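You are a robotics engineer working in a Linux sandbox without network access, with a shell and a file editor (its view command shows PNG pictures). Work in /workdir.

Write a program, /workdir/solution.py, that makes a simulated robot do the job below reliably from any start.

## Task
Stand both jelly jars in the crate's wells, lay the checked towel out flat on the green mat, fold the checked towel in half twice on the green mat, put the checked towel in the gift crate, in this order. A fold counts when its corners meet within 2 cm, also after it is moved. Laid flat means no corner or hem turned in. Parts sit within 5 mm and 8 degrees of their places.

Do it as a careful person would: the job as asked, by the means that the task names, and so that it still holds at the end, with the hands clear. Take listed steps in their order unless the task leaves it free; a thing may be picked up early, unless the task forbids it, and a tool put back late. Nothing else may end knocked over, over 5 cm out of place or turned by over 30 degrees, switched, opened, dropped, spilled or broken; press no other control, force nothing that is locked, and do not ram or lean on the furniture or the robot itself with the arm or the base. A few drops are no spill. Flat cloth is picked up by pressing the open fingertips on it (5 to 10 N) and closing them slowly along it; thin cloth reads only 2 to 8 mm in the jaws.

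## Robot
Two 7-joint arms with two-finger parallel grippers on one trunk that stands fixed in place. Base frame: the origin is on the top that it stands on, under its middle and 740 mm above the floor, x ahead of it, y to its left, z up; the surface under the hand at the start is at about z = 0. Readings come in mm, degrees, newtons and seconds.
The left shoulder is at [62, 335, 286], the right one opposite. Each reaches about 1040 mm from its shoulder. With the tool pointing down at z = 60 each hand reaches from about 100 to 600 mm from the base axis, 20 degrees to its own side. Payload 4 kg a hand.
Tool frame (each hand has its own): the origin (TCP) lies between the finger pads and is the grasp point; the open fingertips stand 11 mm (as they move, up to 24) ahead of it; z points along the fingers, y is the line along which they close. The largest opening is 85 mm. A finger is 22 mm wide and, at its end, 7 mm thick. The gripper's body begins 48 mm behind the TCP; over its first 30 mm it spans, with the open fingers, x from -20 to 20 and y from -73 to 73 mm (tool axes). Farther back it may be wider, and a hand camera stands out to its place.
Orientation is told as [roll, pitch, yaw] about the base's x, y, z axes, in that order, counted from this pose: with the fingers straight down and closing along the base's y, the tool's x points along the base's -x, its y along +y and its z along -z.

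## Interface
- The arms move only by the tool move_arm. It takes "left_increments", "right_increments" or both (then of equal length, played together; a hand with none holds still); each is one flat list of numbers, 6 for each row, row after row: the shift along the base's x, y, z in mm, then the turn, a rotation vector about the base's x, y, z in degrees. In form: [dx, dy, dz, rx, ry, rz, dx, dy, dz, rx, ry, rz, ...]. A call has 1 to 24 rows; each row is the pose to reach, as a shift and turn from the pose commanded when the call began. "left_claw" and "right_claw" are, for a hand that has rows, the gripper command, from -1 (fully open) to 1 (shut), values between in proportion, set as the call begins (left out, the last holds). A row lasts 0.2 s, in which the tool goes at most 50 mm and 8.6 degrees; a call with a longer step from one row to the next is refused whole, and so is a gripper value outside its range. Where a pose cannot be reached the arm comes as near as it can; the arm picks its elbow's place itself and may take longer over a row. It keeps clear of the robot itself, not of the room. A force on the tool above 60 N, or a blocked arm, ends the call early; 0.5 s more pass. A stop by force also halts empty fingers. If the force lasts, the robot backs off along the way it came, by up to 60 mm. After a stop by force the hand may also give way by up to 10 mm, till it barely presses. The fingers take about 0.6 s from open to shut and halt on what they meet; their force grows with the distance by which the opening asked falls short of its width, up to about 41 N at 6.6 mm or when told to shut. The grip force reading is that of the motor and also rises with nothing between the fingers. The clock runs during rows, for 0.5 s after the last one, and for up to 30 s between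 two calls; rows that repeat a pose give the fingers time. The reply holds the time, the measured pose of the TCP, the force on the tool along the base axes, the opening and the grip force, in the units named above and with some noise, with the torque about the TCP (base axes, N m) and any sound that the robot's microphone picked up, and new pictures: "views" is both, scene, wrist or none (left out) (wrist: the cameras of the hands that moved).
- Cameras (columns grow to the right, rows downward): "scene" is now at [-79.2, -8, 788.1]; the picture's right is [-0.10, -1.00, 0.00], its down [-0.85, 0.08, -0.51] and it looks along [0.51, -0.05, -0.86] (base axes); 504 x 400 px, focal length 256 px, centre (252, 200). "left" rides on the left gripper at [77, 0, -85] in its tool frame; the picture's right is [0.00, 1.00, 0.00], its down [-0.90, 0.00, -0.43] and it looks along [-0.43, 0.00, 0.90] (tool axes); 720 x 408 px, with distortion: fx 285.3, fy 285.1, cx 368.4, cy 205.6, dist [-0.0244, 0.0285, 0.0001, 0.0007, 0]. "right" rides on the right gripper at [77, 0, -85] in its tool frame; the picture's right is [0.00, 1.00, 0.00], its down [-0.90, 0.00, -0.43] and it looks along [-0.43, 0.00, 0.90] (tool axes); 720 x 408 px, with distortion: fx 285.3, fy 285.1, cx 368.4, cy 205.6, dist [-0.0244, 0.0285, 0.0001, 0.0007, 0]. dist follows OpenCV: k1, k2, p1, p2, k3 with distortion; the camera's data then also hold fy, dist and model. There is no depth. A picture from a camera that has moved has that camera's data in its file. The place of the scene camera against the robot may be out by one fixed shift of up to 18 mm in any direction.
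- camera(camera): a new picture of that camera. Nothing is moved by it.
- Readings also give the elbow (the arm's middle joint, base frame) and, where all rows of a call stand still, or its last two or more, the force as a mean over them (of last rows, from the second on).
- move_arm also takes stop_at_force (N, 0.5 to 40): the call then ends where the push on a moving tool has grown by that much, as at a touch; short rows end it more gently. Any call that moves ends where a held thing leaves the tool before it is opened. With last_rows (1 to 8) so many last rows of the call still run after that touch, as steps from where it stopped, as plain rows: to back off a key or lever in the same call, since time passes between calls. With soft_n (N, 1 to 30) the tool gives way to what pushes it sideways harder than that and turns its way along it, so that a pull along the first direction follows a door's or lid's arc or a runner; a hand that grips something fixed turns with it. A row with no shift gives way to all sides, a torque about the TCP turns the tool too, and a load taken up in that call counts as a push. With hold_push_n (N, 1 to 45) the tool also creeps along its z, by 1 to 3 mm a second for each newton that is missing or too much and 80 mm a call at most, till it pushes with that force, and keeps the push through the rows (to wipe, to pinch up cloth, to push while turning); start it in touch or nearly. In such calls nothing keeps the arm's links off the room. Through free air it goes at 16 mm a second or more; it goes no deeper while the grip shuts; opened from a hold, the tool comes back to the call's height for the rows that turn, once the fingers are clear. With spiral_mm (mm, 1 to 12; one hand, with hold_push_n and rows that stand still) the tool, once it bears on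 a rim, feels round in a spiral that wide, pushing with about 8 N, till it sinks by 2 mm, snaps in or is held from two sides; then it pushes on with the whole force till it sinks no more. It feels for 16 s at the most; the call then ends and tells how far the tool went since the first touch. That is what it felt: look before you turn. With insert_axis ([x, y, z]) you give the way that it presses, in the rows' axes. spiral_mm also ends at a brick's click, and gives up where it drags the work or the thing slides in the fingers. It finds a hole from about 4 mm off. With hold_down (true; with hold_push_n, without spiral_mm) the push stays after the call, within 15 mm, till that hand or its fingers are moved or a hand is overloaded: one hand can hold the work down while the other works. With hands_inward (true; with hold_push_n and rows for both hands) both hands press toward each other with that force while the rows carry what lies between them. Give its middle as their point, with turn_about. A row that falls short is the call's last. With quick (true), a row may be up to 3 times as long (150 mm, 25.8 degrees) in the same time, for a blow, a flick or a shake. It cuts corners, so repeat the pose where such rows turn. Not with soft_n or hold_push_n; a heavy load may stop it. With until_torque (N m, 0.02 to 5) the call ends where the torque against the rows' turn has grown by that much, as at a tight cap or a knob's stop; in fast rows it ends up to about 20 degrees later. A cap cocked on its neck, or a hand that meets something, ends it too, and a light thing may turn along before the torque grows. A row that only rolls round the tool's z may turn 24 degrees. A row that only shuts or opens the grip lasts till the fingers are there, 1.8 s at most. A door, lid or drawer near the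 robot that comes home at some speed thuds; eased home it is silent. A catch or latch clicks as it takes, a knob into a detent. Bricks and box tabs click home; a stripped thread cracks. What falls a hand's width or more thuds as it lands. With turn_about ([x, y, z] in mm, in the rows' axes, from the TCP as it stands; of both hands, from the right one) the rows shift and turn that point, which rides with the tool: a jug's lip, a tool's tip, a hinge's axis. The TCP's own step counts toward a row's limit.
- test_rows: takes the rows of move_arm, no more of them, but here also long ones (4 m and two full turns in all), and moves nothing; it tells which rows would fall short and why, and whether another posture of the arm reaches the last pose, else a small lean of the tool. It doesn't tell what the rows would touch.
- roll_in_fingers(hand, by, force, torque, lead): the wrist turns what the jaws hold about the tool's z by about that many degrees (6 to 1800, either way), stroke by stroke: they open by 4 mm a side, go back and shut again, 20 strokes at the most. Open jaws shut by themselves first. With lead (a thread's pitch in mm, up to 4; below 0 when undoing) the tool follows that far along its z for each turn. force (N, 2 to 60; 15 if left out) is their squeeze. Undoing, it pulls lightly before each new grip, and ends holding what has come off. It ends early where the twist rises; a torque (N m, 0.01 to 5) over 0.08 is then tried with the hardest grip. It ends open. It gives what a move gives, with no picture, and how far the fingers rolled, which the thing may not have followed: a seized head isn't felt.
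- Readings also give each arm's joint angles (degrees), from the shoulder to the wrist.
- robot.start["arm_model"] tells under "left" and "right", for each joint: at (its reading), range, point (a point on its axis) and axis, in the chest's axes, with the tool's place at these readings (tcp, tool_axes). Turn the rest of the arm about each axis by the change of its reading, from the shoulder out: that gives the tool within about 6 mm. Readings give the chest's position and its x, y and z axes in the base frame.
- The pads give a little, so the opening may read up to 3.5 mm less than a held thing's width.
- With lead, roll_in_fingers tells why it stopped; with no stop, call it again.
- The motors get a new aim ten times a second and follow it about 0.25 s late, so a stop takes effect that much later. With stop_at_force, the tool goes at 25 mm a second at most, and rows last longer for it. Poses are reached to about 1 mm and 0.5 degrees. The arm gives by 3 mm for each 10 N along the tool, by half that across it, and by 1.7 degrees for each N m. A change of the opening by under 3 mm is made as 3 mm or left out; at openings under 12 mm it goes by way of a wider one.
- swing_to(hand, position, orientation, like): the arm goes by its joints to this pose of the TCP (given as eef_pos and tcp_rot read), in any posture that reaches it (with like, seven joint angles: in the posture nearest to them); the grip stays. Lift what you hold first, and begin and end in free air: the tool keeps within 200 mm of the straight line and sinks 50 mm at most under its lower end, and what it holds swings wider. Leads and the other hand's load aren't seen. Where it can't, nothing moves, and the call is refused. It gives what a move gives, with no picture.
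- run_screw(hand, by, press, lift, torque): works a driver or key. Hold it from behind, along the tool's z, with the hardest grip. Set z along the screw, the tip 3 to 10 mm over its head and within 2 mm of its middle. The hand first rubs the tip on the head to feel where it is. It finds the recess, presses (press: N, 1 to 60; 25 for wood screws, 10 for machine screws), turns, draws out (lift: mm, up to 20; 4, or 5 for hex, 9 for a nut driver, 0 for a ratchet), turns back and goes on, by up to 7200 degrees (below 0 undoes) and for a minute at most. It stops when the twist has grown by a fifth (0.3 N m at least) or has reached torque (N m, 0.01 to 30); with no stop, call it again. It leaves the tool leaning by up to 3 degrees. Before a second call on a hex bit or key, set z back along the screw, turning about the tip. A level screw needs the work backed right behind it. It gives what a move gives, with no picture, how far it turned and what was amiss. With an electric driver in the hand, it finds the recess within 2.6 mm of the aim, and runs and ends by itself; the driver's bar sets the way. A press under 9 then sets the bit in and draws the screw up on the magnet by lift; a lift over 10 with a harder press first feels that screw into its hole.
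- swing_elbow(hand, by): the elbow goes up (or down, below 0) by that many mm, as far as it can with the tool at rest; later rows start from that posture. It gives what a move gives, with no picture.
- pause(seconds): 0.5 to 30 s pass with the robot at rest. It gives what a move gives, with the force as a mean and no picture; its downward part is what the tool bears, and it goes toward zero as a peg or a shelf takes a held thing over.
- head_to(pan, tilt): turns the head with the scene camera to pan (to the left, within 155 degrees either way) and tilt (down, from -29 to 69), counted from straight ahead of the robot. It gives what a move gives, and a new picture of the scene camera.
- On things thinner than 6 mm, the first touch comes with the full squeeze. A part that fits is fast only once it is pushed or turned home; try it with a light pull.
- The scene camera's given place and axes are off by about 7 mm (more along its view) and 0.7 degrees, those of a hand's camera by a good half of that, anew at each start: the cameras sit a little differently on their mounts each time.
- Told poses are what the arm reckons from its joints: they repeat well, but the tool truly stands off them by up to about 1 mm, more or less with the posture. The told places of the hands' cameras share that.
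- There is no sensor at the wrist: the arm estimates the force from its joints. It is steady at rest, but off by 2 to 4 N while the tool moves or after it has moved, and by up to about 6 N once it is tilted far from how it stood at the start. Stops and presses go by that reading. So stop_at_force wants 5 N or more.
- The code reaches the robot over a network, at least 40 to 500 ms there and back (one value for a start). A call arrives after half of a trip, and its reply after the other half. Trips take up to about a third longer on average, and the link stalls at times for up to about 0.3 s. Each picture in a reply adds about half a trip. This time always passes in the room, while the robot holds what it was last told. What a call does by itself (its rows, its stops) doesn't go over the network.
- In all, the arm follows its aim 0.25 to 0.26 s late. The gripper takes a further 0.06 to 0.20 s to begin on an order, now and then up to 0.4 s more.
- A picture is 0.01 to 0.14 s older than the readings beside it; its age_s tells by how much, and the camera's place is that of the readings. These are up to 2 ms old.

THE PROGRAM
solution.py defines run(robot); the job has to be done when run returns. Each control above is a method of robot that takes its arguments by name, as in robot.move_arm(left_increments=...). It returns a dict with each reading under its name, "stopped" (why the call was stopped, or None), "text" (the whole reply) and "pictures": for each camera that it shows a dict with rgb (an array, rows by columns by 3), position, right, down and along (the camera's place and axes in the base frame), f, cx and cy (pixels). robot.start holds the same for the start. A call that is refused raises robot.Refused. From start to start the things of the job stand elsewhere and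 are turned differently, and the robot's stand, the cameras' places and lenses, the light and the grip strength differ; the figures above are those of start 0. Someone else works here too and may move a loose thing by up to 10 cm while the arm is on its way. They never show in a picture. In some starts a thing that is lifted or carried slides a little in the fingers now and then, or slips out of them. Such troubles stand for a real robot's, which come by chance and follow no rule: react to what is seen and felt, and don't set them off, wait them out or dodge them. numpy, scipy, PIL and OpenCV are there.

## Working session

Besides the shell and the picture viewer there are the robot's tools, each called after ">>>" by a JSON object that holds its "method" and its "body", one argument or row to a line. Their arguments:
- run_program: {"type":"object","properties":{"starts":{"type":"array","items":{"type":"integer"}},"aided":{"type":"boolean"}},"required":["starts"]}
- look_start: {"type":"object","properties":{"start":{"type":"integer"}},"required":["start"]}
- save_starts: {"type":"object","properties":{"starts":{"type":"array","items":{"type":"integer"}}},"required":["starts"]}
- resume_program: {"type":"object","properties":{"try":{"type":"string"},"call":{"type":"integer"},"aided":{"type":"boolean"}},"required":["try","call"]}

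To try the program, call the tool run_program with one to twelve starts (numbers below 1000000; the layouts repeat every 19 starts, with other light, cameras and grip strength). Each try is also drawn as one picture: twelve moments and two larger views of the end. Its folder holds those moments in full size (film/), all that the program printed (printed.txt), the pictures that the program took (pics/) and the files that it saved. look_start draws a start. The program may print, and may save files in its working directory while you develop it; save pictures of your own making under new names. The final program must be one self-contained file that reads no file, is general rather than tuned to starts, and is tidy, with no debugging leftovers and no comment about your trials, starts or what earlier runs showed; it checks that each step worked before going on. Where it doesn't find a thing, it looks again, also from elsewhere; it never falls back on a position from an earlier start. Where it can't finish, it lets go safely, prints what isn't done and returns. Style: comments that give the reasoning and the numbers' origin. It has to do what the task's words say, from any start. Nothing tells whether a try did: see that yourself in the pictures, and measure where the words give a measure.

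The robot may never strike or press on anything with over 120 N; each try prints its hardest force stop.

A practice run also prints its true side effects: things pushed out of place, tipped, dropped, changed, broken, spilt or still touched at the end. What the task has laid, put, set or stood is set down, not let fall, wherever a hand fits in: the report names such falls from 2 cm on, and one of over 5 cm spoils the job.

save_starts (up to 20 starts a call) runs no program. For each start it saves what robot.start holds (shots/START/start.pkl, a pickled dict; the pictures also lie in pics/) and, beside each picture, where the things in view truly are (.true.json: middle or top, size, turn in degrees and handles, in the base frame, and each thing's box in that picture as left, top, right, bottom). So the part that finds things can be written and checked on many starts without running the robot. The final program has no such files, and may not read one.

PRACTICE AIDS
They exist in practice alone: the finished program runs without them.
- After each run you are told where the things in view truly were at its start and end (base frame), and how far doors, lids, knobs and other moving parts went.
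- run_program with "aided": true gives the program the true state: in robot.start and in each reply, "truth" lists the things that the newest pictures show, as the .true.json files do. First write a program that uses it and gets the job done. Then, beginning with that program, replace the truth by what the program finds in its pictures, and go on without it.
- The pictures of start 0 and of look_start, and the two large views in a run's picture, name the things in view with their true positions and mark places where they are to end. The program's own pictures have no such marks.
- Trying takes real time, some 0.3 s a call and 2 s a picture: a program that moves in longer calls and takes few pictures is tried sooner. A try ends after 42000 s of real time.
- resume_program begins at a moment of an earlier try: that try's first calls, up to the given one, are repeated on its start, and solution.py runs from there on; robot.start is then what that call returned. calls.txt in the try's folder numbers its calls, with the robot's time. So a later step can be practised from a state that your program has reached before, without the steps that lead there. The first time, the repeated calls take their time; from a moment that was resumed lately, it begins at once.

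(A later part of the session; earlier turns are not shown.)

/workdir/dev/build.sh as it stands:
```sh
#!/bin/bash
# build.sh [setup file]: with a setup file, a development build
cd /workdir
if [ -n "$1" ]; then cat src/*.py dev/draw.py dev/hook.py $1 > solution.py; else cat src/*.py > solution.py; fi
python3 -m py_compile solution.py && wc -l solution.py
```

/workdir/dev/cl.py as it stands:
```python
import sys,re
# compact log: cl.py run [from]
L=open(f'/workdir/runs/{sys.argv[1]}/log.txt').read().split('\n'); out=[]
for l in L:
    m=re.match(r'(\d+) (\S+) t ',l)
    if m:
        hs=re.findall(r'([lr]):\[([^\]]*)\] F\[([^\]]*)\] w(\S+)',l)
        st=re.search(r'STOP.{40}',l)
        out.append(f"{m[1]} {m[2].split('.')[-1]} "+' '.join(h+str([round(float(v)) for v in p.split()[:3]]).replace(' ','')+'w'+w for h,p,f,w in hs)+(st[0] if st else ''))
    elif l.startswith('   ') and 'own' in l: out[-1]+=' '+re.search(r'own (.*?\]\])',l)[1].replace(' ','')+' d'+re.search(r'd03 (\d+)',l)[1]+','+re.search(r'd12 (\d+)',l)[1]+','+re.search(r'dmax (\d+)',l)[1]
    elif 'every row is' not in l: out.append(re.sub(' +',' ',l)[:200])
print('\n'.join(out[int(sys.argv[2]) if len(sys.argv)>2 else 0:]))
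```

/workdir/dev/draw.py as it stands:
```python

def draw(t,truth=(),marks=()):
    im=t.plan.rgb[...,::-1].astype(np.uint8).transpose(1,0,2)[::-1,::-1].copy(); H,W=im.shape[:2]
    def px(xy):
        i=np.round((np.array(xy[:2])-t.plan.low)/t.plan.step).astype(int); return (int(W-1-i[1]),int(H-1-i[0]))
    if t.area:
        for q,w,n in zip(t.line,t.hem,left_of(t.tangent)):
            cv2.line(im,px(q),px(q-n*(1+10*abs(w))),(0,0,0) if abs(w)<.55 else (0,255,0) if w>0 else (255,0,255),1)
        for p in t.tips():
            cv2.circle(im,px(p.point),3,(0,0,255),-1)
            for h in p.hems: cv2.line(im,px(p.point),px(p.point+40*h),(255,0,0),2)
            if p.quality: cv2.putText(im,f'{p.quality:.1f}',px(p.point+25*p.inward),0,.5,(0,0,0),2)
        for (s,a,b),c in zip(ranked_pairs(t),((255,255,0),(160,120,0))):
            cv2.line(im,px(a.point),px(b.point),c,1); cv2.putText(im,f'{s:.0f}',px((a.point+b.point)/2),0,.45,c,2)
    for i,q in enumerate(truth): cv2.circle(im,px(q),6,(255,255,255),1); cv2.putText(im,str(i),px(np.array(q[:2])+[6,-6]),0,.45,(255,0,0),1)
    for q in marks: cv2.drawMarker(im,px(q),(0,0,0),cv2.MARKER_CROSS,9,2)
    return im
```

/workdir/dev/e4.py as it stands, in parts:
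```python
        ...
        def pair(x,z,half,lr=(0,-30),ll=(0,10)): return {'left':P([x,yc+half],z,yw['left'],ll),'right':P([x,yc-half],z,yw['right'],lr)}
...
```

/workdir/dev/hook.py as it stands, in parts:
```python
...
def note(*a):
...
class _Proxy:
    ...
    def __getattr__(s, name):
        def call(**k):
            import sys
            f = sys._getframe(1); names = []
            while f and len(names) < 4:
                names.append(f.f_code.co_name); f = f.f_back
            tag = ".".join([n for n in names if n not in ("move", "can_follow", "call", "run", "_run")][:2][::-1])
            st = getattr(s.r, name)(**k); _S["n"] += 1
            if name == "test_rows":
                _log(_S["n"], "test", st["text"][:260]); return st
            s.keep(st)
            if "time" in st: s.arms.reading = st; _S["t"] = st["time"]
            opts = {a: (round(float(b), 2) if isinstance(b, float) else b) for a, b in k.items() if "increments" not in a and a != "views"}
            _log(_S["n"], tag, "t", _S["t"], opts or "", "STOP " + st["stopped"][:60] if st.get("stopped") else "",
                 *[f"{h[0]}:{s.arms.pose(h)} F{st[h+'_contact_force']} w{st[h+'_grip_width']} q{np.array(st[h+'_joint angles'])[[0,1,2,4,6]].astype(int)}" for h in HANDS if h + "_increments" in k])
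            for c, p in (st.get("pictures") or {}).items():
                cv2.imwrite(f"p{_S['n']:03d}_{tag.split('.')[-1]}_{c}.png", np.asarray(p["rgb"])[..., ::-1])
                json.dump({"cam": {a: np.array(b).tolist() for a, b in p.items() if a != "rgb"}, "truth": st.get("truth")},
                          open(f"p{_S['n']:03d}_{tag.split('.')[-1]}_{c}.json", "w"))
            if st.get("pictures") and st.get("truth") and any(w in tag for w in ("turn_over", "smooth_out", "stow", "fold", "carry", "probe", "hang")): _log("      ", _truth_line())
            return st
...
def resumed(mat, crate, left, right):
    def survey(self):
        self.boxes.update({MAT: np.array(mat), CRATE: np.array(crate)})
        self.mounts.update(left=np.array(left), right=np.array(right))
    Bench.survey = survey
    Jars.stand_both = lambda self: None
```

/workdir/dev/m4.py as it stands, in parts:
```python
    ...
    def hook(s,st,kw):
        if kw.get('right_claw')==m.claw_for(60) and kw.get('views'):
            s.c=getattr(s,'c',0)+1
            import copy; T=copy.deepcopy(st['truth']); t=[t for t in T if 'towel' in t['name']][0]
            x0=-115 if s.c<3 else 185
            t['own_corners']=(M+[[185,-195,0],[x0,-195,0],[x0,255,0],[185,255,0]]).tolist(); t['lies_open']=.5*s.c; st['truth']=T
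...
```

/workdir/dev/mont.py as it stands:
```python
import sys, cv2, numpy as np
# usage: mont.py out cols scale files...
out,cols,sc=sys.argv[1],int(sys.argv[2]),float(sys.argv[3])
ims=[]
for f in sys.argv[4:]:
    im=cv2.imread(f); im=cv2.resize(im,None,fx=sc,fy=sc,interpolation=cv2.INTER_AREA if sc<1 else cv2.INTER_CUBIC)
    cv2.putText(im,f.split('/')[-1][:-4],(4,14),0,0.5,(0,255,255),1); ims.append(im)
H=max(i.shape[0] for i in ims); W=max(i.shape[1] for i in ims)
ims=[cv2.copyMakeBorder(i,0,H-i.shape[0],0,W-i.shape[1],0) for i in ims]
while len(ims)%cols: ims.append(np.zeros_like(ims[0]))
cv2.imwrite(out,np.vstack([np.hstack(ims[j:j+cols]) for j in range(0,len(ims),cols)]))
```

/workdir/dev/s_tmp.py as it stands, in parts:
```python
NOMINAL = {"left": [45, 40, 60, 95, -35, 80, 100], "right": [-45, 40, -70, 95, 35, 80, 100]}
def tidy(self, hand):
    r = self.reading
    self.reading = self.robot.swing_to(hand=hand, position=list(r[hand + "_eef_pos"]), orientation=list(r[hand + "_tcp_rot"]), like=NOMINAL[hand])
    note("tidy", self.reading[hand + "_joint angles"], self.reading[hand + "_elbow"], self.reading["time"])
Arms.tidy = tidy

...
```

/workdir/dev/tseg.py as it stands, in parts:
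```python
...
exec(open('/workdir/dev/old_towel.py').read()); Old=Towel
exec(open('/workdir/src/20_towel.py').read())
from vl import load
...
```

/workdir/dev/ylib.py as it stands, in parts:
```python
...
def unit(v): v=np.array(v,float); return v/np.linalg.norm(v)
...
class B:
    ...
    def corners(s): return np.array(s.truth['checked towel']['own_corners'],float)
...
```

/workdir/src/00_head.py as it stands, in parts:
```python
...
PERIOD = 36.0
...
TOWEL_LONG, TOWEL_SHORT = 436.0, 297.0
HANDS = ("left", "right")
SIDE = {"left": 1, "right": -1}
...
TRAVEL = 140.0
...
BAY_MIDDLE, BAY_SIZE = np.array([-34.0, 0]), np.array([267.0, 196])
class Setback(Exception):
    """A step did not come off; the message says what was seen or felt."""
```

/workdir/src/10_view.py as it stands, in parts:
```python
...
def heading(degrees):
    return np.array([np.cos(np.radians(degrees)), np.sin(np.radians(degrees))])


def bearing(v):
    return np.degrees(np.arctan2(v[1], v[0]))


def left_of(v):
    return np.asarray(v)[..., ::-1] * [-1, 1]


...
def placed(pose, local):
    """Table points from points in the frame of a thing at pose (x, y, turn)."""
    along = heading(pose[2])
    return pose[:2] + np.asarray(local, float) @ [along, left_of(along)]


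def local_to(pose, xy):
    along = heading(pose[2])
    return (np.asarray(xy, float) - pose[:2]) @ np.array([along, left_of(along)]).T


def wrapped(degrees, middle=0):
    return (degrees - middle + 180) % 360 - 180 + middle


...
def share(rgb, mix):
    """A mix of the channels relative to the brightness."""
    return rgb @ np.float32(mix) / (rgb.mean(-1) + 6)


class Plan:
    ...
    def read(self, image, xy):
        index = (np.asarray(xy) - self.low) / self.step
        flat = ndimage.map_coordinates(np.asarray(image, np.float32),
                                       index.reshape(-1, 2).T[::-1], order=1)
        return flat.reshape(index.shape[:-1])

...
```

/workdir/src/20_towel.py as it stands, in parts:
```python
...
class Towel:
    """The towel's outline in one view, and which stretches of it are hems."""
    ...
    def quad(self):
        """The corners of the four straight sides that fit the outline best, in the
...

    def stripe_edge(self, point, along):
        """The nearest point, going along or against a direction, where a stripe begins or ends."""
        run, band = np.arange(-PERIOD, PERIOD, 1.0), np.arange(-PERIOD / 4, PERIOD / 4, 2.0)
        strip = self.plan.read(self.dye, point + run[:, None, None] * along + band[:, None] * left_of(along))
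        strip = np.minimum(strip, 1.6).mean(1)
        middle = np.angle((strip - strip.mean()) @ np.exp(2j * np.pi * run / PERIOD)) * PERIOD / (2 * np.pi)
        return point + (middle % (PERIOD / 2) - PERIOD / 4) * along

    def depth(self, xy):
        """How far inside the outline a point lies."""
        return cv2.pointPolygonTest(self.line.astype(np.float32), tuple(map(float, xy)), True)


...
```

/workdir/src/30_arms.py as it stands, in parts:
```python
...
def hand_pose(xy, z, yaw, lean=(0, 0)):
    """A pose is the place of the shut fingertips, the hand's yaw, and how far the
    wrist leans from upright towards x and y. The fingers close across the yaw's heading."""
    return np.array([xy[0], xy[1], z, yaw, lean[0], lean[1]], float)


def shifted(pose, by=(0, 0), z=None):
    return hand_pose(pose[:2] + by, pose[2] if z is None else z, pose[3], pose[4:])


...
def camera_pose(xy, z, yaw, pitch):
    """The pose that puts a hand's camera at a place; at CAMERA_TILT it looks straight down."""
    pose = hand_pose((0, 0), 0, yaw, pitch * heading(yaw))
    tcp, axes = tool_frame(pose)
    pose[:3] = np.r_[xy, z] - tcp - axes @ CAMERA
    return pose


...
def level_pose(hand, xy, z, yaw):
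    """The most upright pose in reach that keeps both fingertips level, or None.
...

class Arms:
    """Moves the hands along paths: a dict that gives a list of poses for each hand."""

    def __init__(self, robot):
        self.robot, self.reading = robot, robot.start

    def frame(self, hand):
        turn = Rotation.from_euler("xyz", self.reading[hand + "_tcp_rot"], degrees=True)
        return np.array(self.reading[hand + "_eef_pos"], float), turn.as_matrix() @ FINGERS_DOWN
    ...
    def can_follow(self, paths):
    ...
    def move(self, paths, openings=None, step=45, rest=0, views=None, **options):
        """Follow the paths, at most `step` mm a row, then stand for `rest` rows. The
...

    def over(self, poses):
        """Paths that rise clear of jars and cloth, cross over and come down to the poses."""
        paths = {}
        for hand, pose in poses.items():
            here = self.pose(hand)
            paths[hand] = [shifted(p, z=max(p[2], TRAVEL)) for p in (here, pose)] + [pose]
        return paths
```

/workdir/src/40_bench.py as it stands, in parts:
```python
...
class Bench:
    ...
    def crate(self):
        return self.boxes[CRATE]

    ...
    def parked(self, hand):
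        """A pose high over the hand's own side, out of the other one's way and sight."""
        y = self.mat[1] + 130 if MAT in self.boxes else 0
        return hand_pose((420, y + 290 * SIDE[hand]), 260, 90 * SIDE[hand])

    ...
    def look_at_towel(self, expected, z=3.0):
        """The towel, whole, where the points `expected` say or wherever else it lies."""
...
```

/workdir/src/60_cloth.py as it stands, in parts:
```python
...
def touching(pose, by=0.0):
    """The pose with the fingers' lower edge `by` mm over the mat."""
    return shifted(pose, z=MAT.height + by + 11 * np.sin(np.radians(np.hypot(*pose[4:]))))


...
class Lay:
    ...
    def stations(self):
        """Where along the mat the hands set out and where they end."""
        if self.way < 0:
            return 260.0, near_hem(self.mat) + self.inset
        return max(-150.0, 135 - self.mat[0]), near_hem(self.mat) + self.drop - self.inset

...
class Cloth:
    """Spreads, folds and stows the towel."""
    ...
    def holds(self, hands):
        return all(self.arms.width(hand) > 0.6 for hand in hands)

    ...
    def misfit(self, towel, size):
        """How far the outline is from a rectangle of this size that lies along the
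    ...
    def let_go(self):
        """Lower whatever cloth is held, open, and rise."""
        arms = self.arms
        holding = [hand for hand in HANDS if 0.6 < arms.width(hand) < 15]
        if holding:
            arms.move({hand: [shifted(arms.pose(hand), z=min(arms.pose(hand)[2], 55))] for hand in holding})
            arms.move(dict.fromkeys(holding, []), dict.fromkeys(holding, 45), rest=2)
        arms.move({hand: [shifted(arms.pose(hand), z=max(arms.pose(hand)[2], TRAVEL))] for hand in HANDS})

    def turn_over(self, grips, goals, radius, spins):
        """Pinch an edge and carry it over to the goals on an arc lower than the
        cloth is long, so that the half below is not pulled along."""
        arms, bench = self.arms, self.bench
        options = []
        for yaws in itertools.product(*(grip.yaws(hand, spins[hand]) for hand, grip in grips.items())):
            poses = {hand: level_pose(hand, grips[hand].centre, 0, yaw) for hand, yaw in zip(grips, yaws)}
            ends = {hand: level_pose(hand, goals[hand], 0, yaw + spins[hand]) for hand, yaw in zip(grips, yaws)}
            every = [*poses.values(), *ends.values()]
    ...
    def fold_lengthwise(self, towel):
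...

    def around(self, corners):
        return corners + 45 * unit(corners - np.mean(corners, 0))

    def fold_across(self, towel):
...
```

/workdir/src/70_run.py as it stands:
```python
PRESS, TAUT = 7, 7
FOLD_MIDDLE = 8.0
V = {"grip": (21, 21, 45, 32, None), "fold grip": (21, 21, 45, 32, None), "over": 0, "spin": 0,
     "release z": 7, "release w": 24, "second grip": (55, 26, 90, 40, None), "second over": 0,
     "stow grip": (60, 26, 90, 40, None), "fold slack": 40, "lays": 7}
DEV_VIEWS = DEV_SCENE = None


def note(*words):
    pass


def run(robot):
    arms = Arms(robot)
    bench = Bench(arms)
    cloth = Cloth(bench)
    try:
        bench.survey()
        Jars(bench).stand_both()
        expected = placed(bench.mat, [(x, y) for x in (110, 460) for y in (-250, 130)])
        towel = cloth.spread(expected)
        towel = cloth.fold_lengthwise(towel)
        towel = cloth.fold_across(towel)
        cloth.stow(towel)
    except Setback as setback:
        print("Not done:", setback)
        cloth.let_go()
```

View /workdir/view/m.png

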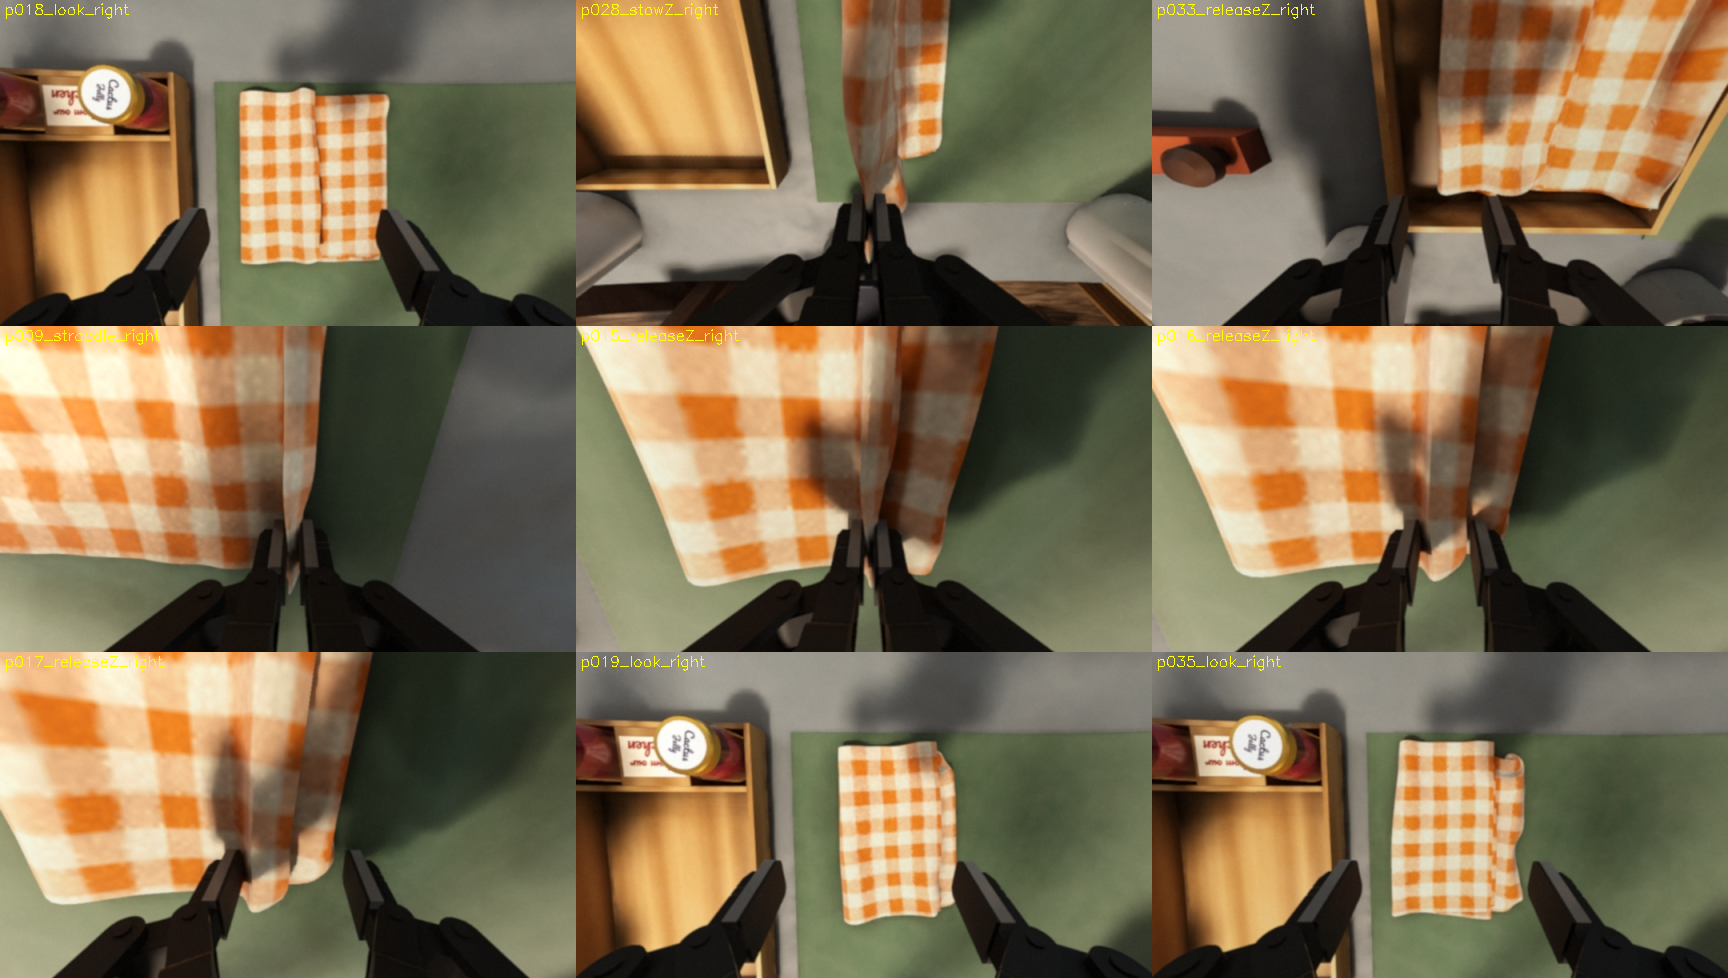

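```bash
cd /workdir; cp -r src dev/src_old; python3 - <<'E'
s=open('src/20_towel.py').read()
old=s[s.index("    def stripe_edge"):s.index("    def depth")]
new='''    def halfway(self, a, b, inset):
        """The point `inset` inside the side from corner a to corner b that halves the cloth.
        The checks are centred on the towel, so it is on the nearest edge of a stripe,
        even where a ruffled end makes the outline's middle a few mm out."""
        along = unit(b - a)
        point = (a + b) / 2 + 25 * left_of(along)
        run, band = np.arange(-PERIOD, PERIOD, 1.0), np.arange(-9, 9, 2.0)
        strip = self.plan.read(self.dye, point + run[:, None, None] * along + band[:, None] * left_of(along))
        strip = np.minimum(strip, 1.6).mean(1)
        dyed = np.angle((strip - strip.mean()) @ np.exp(2j * np.pi * run / PERIOD)) * PERIOD / (2 * np.pi)
        return self.inside_edge(point + (dyed % (PERIOD / 2) - PERIOD / 4) * along, left_of(along), inset)

    def inside_edge(self, point, inward, inset):
        """The point, moved along `inward` to lie `inset` inside the outline a finger's width around."""
        local = local_to(np.r_[point, bearing(inward)], self.line)
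        edge = (np.abs(local[:, 1]) < 14) & (np.abs(local[:, 0]) < 60)
        if not edge.any():
            raise Setback("the towel's edge is not straight")
        return point + (np.percentile(local[edge, 0], 25) + inset) * inward

'''
s=s.replace(old,new)
open('src/20_towel.py','w').write(s)
s=open('src/60_cloth.py').read()
s=s[:s.index("    def turn_over")]
s=s.replace('''    def around(self''','''    def around_(self''')
open('src/60_cloth.py','w').write(s+"\n")
E
cat > src/65_fold.py <<'E'
# ---------------------------------------------------------------- folding and stowing

def carried(poses, middle, turn, z):
    """The hands' poses, moved to a new middle and turned as one rigid pair."""
    start, pivot = middle_of(poses), np.r_[0, 0, turn]
    return {hand: hand_pose(middle + placed(pivot, pose[:2] - start), z, pose[3] + turn, placed(pivot, pose[4:]))
            for hand, pose in poses.items()}


def middle_of(poses):
    return np.mean([pose[:2] for pose in poses.values()], 0)


def joined(*stations):
    """Paths through stations, each of which gives a pose or a path for each hand."""
    return {hand: [pose for station in stations for pose in np.reshape(station[hand], (-1, 6))]
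            for hand in stations[0]}


def swung(poses, middle, turn, z):
    """Stations that take a pair of hands level to a new middle while it turns."""
    start = middle_of(poses)
    return [carried(poses, start + part * (middle - start), part * turn, z) for part in np.linspace(0, 1, 5)]


class EdgeGrip:
    """Both hands astride one edge of the folded towel. A pinch from above takes the
    top layer alone; a finger that comes along the mat from outside pushes up all layers."""

    def __init__(self, towel, corners, depth, thickness, insets=(26, 26)):
        (first, a), (second, b) = corners.items()
        along = unit(b - a)
        self.inward, self.depth, self.thickness = left_of(along), depth, thickness
        self.opening = depth + V["outside"]
        self.points = {first: towel.inside_edge(a + insets[0] * along, self.inward, depth),
                       second: towel.inside_edge(b - insets[1] * along, self.inward, depth)}

    def poses(self, closed, z=0):
        """The poses with the fingers closed by this share. The inner finger stays where it is,
        on the cloth, and the hand tilts to keep the outer one lower by the cloth's thickness."""
        width = self.opening * (1 - closed)
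        tilt = min(np.degrees(self.thickness / (width + 7)), 1.8 * self.thickness)
        return {hand: hand_pose(point - width / 2 * self.inward, z,
                                wrapped(bearing(self.inward) - 90, 180 * SIDE[hand]), -tilt * self.inward)
                for hand, point in self.points.items()}

    def held(self):
        return {hand: hand_pose(pose[:2], 0, pose[3]) for hand, pose in self.poses(1).items()}


class Folder:
    def __init__(self, cloth):
        self.cloth, self.bench, self.arms = cloth, cloth.bench, cloth.arms

    def check_reach(self, poses, *stations):
        if not self.arms.can_follow(joined(self.arms.over(poses), *stations)):
            raise Setback("the arms cannot follow the fold")

    def follow(self, stations, step):
        self.arms.move(joined(*stations), step=step, views=DEV_VIEWS)
        if not self.cloth.holds(HANDS):
            raise Setback("the towel slipped from the fingers")

    def release(self, way, sweep):
        arms = self.arms
        arms.move({hand: [shifted(arms.pose(hand), 8 * way)] for hand in HANDS}, dict.fromkeys(HANDS, 36), rest=1, views=DEV_VIEWS)
        now = {hand: shifted(arms.pose(hand), sweep * way) for hand in HANDS}
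        arms.move({hand: [pose, shifted(pose, z=TRAVEL)] for hand, pose in now.items()}, step=22, views=DEV_VIEWS)

    def laying(self, poses, goal, way, turn, drop):
        run = 1.3 * drop
        up = swung(poses, goal - run * way, turn, drop + 22)
        down = [carried(poses, goal - back * way, turn, z) for back, z in ((0.66 * run, 0.76 * drop), (22, 34), (0, 14))]
        return up, down

    def straddle(self, grip):
        arms = self.arms
        arms.move(arms.over(grip.poses(0, 70)), dict.fromkeys(HANDS, grip.opening))
        arms.move(joined(grip.poses(0, 8 + grip.thickness / 2)), step=35)
        arms.move(dict.fromkeys(HANDS, []), rest=3, hold_push_n=V["edge press"], views=DEV_VIEWS)
        for closed in (0.22, 0.45, 0.7, 1):
            arms.move({hand: [shifted(pose, z=arms.pose(hand)[2])] for hand, pose in grip.poses(closed).items()},
                      dict.fromkeys(HANDS, grip.opening * (1 - closed)), rest=1 + 2 * (closed == 1),
                      hold_push_n=V["edge press"], views=DEV_VIEWS)
        self.follow([{hand: shifted(arms.pose(hand), z=28) for hand in HANDS}], 15)

    def look(self, middle, size, z):
        mat = self.bench.mat
        towel = self.bench.look_at_towel(placed(mat, middle + (np.add(size, 40) / 2) * [(-1, -1), (1, -1), (1, 1), (-1, 1)]), z)
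        note("towel", towel)
        self.cloth.misfit(towel, size)
        return towel

    def fold_first(self, towel):
        arms, mat = self.arms, self.bench.mat
        if abs(arms.reading["right_joint angles"][0]) > 110: arms.tidy("right")
        near_right, far_right, far_left, near_left = towel.quad()
        points = {"left": towel.halfway(near_left, near_right, 25), "right": towel.halfway(far_right, far_left, 25)}
        out = bearing(points["right"] - points["left"])
        poses = {hand: level_pose(hand, points[hand], 0, out + 180 * SIDE[hand]) for hand in HANDS}
        up, down = self.laying(poses, placed(mat, ONCE + (TOWEL_LONG / 4 - 20, 0)), heading(mat[2]), mat[2] - 90 - out, TOWEL_LONG / 2 - 25)
        self.check_reach(poses, *up, *down)
        arms.move(arms.over({hand: shifted(pose, z=60) for hand, pose in poses.items()}), dict.fromkeys(HANDS, 51))
        arms.move({hand: [touching(pose, 6)] for hand, pose in poses.items()}, step=35)
        arms.move(dict.fromkeys(HANDS, []), rest=3, hold_push_n=PRESS)
        arms.move(dict.fromkeys(HANDS, []), dict.fromkeys(HANDS, 0), rest=4, hold_push_n=PRESS)
        self.follow([{hand: shifted(arms.pose(hand), z=28) for hand in HANDS}], 15)
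        self.follow(up, 30)
        self.follow(down, 24)
        self.release(heading(mat[2]), 0)
        return self.look(ONCE, (TOWEL_LONG / 2, TOWEL_SHORT), 5.0)

    def fold_second(self, towel):
        near_right, far_right, far_left, near_left = towel.quad()
        grip = EdgeGrip(towel, {"right": far_left, "left": near_left}, V["depth2"], V["thick2"], (27, 25))
        hem, crease = towel.halfway(near_left, near_right, 0), towel.halfway(far_right, far_left, 0)
        axis = np.r_[hem, bearing(crease - hem)]
        start = grip.held()
        note("axis", axis, "points", {h: local_to(axis, p[:2]) for h, p in start.items()})
        radius = TOWEL_SHORT / 2 - grip.depth
        def at(part, z):
            return {hand: shifted(pose, part * (placed(axis, local_to(axis, pose[:2]) * (1, -1) + (0, V["short2"])) - pose[:2]), z)
                    for hand, pose in start.items()}
        rise = [at(0.04, 35), at(0.22, 0.7 * radius), at(0.5, 0.9 * radius)]
        fall = [at(0.78, 0.7 * radius), at(0.97, 36), at(1, V["end z2"])]
        self.check_reach(grip.poses(0), *rise, *fall)
        self.straddle(grip)
        self.follow(rise, 22)
        self.follow(fall, 20)
        self.release(grip.inward, V["sweep2"])
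        return self.look(ONCE - (0, TOWEL_SHORT / 4), (TOWEL_LONG / 2, TOWEL_SHORT / 2), 8.0)

    def by_crease(self, towel, far_hand):
        _, _, far_left, near_left = towel.quad()
        near_hand, = set(HANDS) - {far_hand}
        return EdgeGrip(towel, {far_hand: far_left, near_hand: near_left}, V["depth3"], V["thick3"], (25, 25))

    def shake_down(self, towel):
        mat = self.bench.mat
        grip = self.by_crease(towel, "right")
        poses, way = grip.held(), left_of(heading(mat[2]))
        up, down = self.laying(poses, placed(mat, TWICE + (0, TOWEL_SHORT / 4 - V["hold3"])), way, wrapped(mat[2] - 90 - bearing(grip.inward)), TOWEL_SHORT / 2 - V["hold3"])
        up[0] = carried(poses, middle_of(poses) + 25 * grip.inward, 0, 75)
        self.check_reach(grip.poses(0), *up, *down)
        self.straddle(grip)
        self.follow(up, 25)
        self.follow(down, 20)
        self.release(way, 0)
        return self.look(TWICE, (TOWEL_LONG / 2, TOWEL_SHORT / 2), 8.0)

    def stow(self, towel):
        arms, bench = self.arms, self.bench
        grip = self.by_crease(towel, "left")
        poses, drop = grip.held(), TOWEL_SHORT / 2 - V["hold3"]
        turn = wrapped(bench.crate[2] - 90 - bearing(grip.inward))
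        def at(y, z): return carried(poses, placed(bench.crate, BAY_MIDDLE + (0, y)), turn, z)
        end = TOWEL_SHORT / 4 - V["hold3"] + 8
        up = [carried(poses, middle_of(poses) + 25 * grip.inward, 0, 75), carried(poses, middle_of(poses) + 50 * grip.inward, 0, drop + 30), at(-170, drop + 62), at(-75, drop + 62)]
        down = [at(-75, drop + 22), at(end - 0.8 * drop, 0.8 * drop + 5), at(end - 20, 42), at(end, 20)]
        self.check_reach(grip.poses(0), *up, *down)
        self.straddle(grip)
        self.follow(up, 25)
        self.follow(down, 20)
        self.release(left_of(heading(bench.crate[2])), 0)
        view = bench.look({"left": camera_pose(bench.crate[:2] + (60, 20), 340, 180, 15), "right": bench.parked("right")})["left"]
        towel = Towel(view, bench.crate[:2], 10.0)
        note("towel", towel)
        self.cloth.misfit(towel, (TOWEL_LONG / 2, TOWEL_SHORT / 2))


ONCE, TWICE = np.array([32.0, 112]), np.array([62.0, 168])

E
python3 - <<'E'
s=open('/workdir/src/70_run.py').read()
s=s.replace('''        towel = cloth.fold_lengthwise(towel)
        towel = cloth.fold_across(towel)
        cloth.stow(towel)
''','''        folder = Folder(cloth)
        towel = folder.fold_first(towel)
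        towel = folder.fold_second(towel)
        towel = folder.shake_down(towel)
        folder.stow(towel)
''')
s=s[:s.index('V = {')]+'''V = {"grip": (21, 21, 45, 32, None), "lays": 7, "outside": 4, "edge press": 10, "depth2": 48, "thick2": 3.3, "short2": 5, "end z2": 16, "sweep2": 60,
     "depth3": 44, "thick3": 5.5, "hold3": 30}
'''+s[s.index('DEV_VIEWS ='):]
open('/workdir/src/70_run.py','w').write(s)
s=open('/workdir/src/30_arms.py').read()
s=s.replace('''    def over(self, poses):''','''    def tidy(self, hand):
        self.reading = self.robot.swing_to(hand=hand, position=list(self.reading[hand + "_eef_pos"]),
                                           orientation=list(self.reading[hand + "_tcp_rot"]), like=NOMINAL[hand])

    def over(self, poses):''')
s=s.replace('class Arms:','NOMINAL = {"left": [45, 40, 60, 95, -35, 80, 100], "right": [-45, 40, -70, 95, 35, 80, 100]}\n\n\nclass Arms:')
open('/workdir/src/30_arms.py','w').write(s)
s=open('/workdir/dev/hook.py').read()
s=s.replace('if n not in ("move", "can_follow", "call", "run", "_run")','if n not in ("move", "can_follow", "call", "run", "_run", "follow")').replace('"probe", "hang"','"probe", "hang", "shake", "straddle", "release"')
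open('/workdir/dev/hook.py','w').write(s)
E
cat > dev/s5.py <<'E'
def common():
    global DEV_VIEWS, DEV_SCENE
    DEV_VIEWS, DEV_SCENE = "wrist", "both"
    resumed([285, -219.8, .1], [306, 185, .1], [2.3, 2.8, 5.6, .3, .2, .4], [-.3, -.5, 4.7, -.1, -.5, .5])
    spread = Cloth.spread
    Cloth.spread = lambda self, expected: spread(self, placed(self.bench.mat, [(x, y) for x in (-140, 200) for y in (-250, 260)]))
def setup(k):
    common()
E
dev/build.sh dev/s5.py
```

```text
1516 solution.py
```

>>> {"method": "resume_program", "body": {
  "try": "006_start5",
  "call": 103,
  "aided": true
}}

```text
start 5: the program ran to its end; ended at 312 s after 26 calls; force stops 1, the hardest at 76 N; side effects: gift towel is still touched; picture: runs/025_start5/film.png
truly, at the start (base frame, mm): cactus jelly jar middle [276.0, 435.0, 41.0], turned -103.0 degrees; cactus jelly jar middle [405.0, 373.0, 41.0], turned 177.0 degrees; checked towel middle [578.0, -328.0, 23.0], its own corners [[662.0, -442.0, 20.0], [566.0, -426.0, 1.0], [465.0, -234.0, 9.0], [634.0, -407.0, 37.0]], 21% lying open; green mat top [285.0, -220.0, 2.0], turned 90.0 degrees; gift crate top [269.0, 185.0, 5.0], turned 90.0 degrees; gift crate middle [303.0, 185.0, 20.0], turned 90.0 degrees
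truly, at the end (base frame, mm): cactus jelly jar middle [445.0, 251.0, 46.0], turned -126.0 degrees; cactus jelly jar middle [446.0, 116.0, 46.0], turned 170.0 degrees; checked towel middle [293.0, -89.0, 28.0], its own corners [[227.0, 35.0, 166.0], [159.0, -142.0, 3.0], [212.0, -258.0, 3.0], [219.0, 30.0, 10.0]], 46% lying open; green mat top [285.0, -220.0, 2.0], turned 90.0 degrees; gift crate top [272.0, 185.0, 5.0], turned 90.0 degrees; gift crate middle [306.0, 185.0, 20.0], turned 90.0 degrees
0.97 | 0.50[10,11,288,293] | Not done: stopped in row 2 (left hand): the force on the tool passed its limit at 76 N (the readings are from  | sim 312s wall 271s
```

```bash
cd /workdir; python3 dev/cl.py 025_start5 | cut -c1-200 | head -90
```

```text
2 look l[420,200,260]w85.2 r[462,-214,299]w85.2
TOWEL 2 area 0.97 open 0.98 top 15.0 own [[174, -423, 5], [456, -417, 3], [461, 10, 13], [183, 3, 3]] d03 426 d12 427 d01 282 d23 278 dmax 520
NOTE quad [[165.0, -423.0], [460.0, -418.0], [467.0, 14.0], [175.0, 14.0]] sides [294.5 432.4 291.7 436.5] lacking [6.4 4.2 5.3 8.3] area 0.975
3 tidy 
5 fold_first l[221,-160,153]w51.2 r[442,-204,158]w51.2
6 fold_first l[196,-207,60]w51.2 r[439,-202,60]w51.2
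7 fold_first l[195,-206,8]w51.2 r[439,-204,8]w51.2
8 fold_first l[196,-206,1]w51.5 r[439,-203,1]w51.2
9 fold_first l[196,-206,4]w2.5 r[439,-203,4]w2.5
10 fold_first l[195,-206,24]w2.5 r[438,-203,26]w2.5 [[167,-400,8],[457,-400,3],[465,-9,11],[179,-19,3]] d381,391,492
11 fold_first l[155,14,215]w2.5 r[156,-230,214]w2.5 [[152,39,14],[145,-244,14],[160,-250,14],[164,27,21]] d18,16,289
12 fold_first l[406,13,14]w2.5 r[406,-229,15]w2.5 [[210,40,16],[207,-248,3],[212,-258,3],[215,35,10]] d9,11,298
13 release l[414,14,14]w36.5 r[414,-229,14]w36.5 [[209,40,16],[207,-248,3],[212,-258,3],[215,35,10]] d10,11,298
14 release l[413,14,140]w36.5 r[414,-229,141]w36.5 [[209,40,16],[207,-248,3],[212,-258,3],[215,35,10]] d10,11,298
16 look l[420,200,260]w85.2 r[262,-108,229]w85.2
TOWEL 16 area 0.50 open 0.51 top 19.0 own [[209, 40, 16], [207, -248, 3], [212, -258, 3], [215, 35, 10]] d03 10 d12 11 d01 288 d23 293 dmax 298
NOTE quad [[205.0, -260.0], [423.0, -256.0], [423.0, 40.0], [202.0, 47.0]] sides [218.3 296.3 221.2 306.2] lacking [8.8 1. 1.9 5.4] area 1.009
NOTE axis [ 203. -101.9 -1.6] points {'right': array([189. , 101.2]), 'left': array([ 19.8, 101.3])}
18 straddle l[226,25,69]w52.5 r[395,20,70]w52.5
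19 straddle l[226,25,10]w52.5 r[396,20,9]w52.5
20 straddle l[226,25,1]w52.5 r[395,20,1]w52.5 [[211,40,18],[207,-248,3],[212,-258,3],[216,35,10]] d11,11,298
21 straddle l[227,28,2]w42.8 r[396,17,2]w40.8 [[215,42,23],[205,-242,3],[212,-258,3],[216,34,11]] d14,17,301
22 straddle l[227,30,2]w38.8 r[395,12,4]w28.0 [[218,40,25],[201,-235,3],[212,-258,3],[216,35,10]] d16,25,299
23 straddle l[227,27,5]w20.0 r[395,9,5]w14.0STOP stopped in row 2 (left hand): the force [[227,25,28],[188,-216,3],[212,-258,3],[218,32,4]] d27,48,290
PRINT Not done: stopped in row 2 (left hand): the force on the tool passed its limit at 76 N (the readings are from after the stop); the commanded pose is now the measured one
24 let_go r[396,9,5]w14.5
25 let_go r[396,9,4]w45.2
26 let_go l[227,29,138]w15.2 r[396,8,141]w45.2
```

```bash
cd /workdir; R=runs/025_start5; grep -E "^(19|2[0-6]) " $R/log.txt | cut -c1-330; python3 dev/mont.py view/m.png 3 0.8 $R/p016_look_right.png $R/p02[0-3]_straddle_left.png $R/p02[0-3]_straddle_right.png
```

```text
19 fold_second.straddle t 302.5   l:[226.4  24.8  10.  178.1  -0.1   3. ] F[-1.8, 0.9, 1.3] w52.5 q[ 79  34  26 -44 -13] r:[ 396.    20.4    9.1 -181.7    0.3    3.2] F[-3.5, -0.2, 1.5] w52.5 q[ 29  49 -30  33 -76]
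20 fold_second.straddle t 303.9 {'hold_push_n': 10}  l:[226.3  24.8   0.9 178.1   0.4   3.1] F[-0.5, -0.4, 2.1] w52.5 q[ 77  36  23 -47 -11] r:[ 395.4   19.5    0.8 -181.7    0.2    3.1] F[-2.6, -1.1, 3.8] w52.5 q[ 29  50 -29  33 -76]
21 fold_second.straddle t 305.1 {'hold_push_n': 10, 'left_claw': 0.05, 'right_claw': 0.05}  l:[226.8  28.    1.8 179.4   0.    3.7] F[2.0, 17.3, 8.0] w42.8 q[ 76  35  23 -48 -10] r:[ 395.9   17.2    2.3 -181.6    0.1    3.4] F[-4.1, 2.8, 4.9] w40.8 q[ 29  50 -29  33 -76]
22 fold_second.straddle t 306.2 {'hold_push_n': 10, 'left_claw': 0.33, 'right_claw': 0.33}  l:[226.8  29.7   2.  179.2   0.2   3.6] F[6.5, 45.5, 14.1] w38.8 q[ 75  35  22 -48 -10] r:[ 395.4   12.2    3.8 -181.8   -0.3    4.6] F[-3.1, 6.5, 7.7] w28.0 q[ 30  49 -28  33 -77]
23 fold_second.straddle t 307.3 {'hold_push_n': 10, 'left_claw': 0.63, 'right_claw': 0.63} STOP stopped in row 2 (left hand): the force on the tool passed i l:[227.2  27.1   4.8 179.4   0.1   3.7] F[-0.6, 0.3, 3.4] w20.0 q[ 76  34  23 -47 -11] r:[ 395.4    8.7    4.7 -181.7    0.1    4.9] F[-3.3, -0.9, 2.1] w14.0 q[ 30  49 -28  
24 let_go t 308.8   r:[ 395.5    8.9    4.6 -181.7    0.     5. ] F[-2.7, -1.2, 2.1] w14.5 q[ 30  49 -28  33 -76]
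25 let_go t 310.4 {'right_claw': -0.06}  r:[ 395.6    8.7    3.7 -181.7    0.     5. ] F[-2.9, -0.8, 0.3] w45.2 q[ 30  49 -28  33 -76]
26 let_go t 312.0   l:[226.7  28.7 137.8 179.4   0.    3.7] F[-1.1, 0.1, -0.2] w15.2 q[ 94  17  44 -20 -36] r:[ 395.6    8.5  140.9 -181.7    0.     4.9] F[-1.8, 0.9, -0.7] w45.2 q[ 26  38 -35  25 -69]
```

View /workdir/view/m.png

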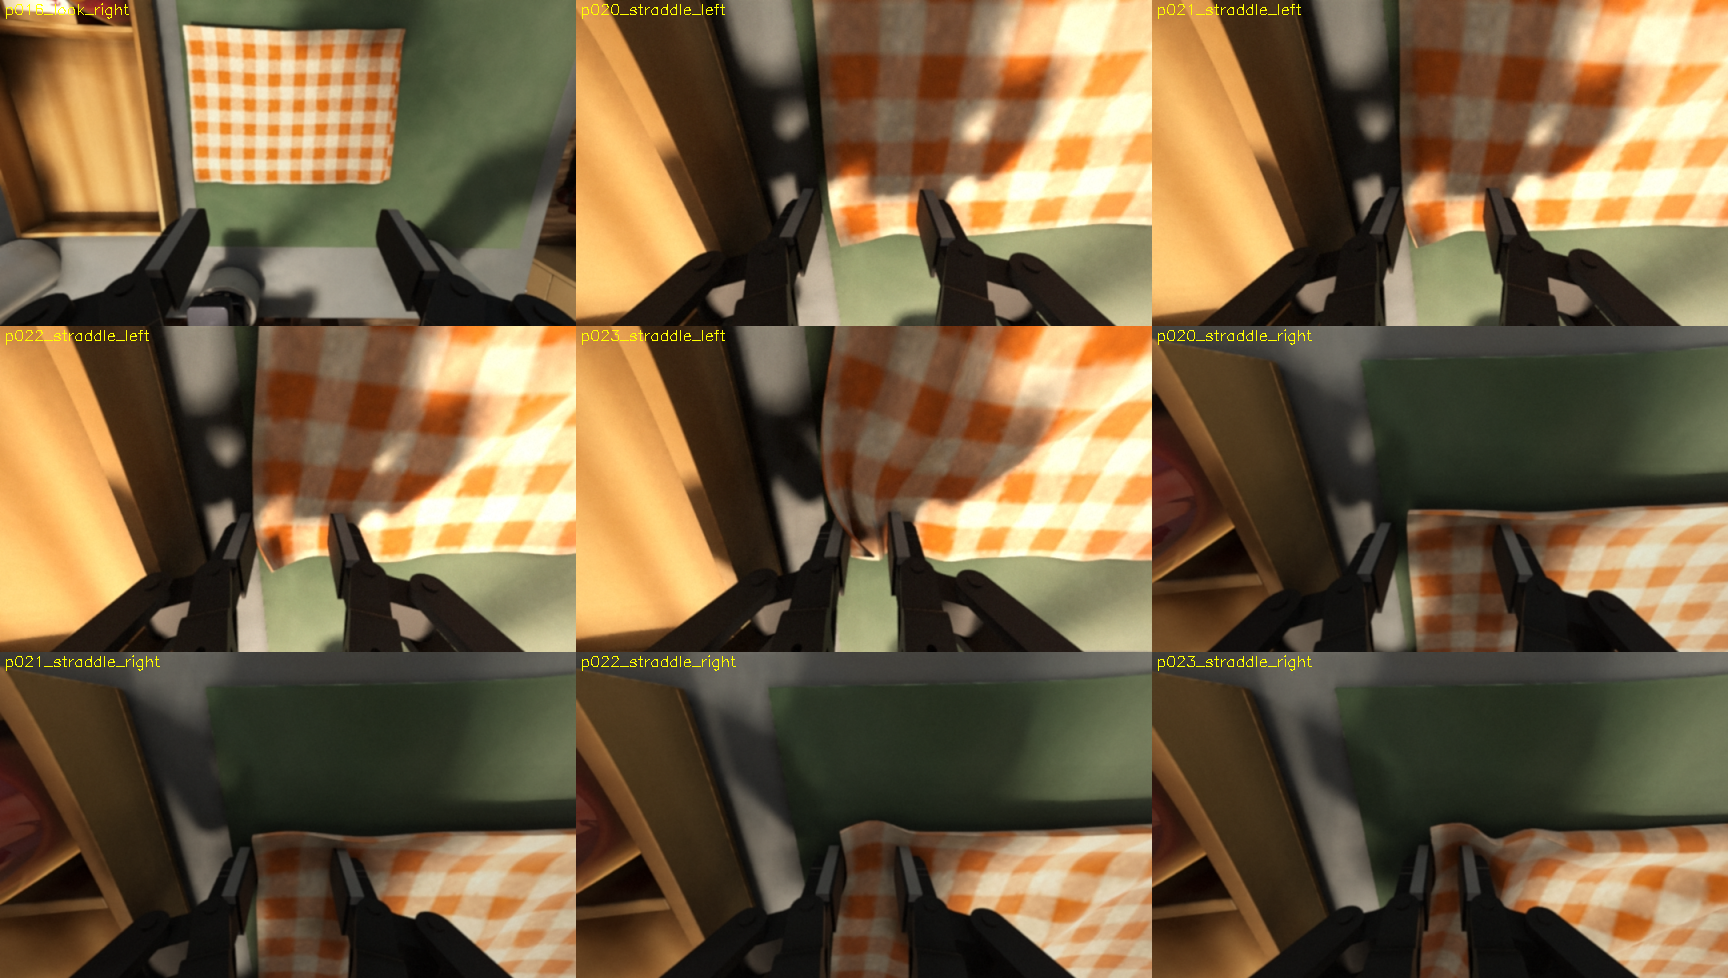

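```bash
cd /workdir; sed -i 's/ONCE, TWICE = np.array(\[32.0, 112\])/ONCE, TWICE = np.array([32.0, 95])/' src/65_fold.py; sed -i 's/if 0.6 < arms.width(hand) < 15\]/if 0.6 < arms.width(hand) < 30]/' src/60_cloth.py; dev/build.sh dev/s5.py
```

```text
1516 solution.py
```

>>> {"method": "resume_program", "body": {
  "try": "006_start5",
  "call": 103,
  "aided": true
}}

```text
start 5: the program ran to its end; ended at 394 s after 62 calls; force stops 0; side effects: none; picture: runs/026_start5/film.png
truly, at the start (base frame, mm): cactus jelly jar middle [276.0, 435.0, 41.0], turned -103.0 degrees; cactus jelly jar middle [405.0, 373.0, 41.0], turned 177.0 degrees; checked towel middle [578.0, -328.0, 23.0], its own corners [[662.0, -442.0, 20.0], [566.0, -426.0, 1.0], [465.0, -234.0, 9.0], [634.0, -407.0, 37.0]], 21% lying open; green mat top [285.0, -220.0, 2.0], turned 90.0 degrees; gift crate top [269.0, 185.0, 5.0], turned 90.0 degrees; gift crate middle [303.0, 185.0, 20.0], turned 90.0 degrees
truly, at the end (base frame, mm): cactus jelly jar middle [445.0, 251.0, 46.0], turned -126.0 degrees; cactus jelly jar middle [446.0, 116.0, 46.0], turned 170.0 degrees; checked towel middle [300.0, 174.0, 14.0], its own corners [[330.0, 94.0, 58.0], [295.0, 81.0, 69.0], [178.0, 88.0, 6.0], [186.0, 162.0, 8.0]], 33% lying open; green mat top [285.0, -220.0, 2.0], turned 90.0 degrees; gift crate top [272.0, 185.0, 5.0], turned 90.0 degrees; gift crate middle [306.0, 185.0, 20.0], turned 90.0 degrees; press lever middle [190.0, 530.0, 25.0], turned 180.0 degrees; press lid middle [348.0, 565.0, 21.0], turned 90.0 degrees
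0.97 | 0.50[9,11,288,293] | 0.26[27,16,6,43] | 0.31 | 0.53 | sim 394s wall 1087s
```

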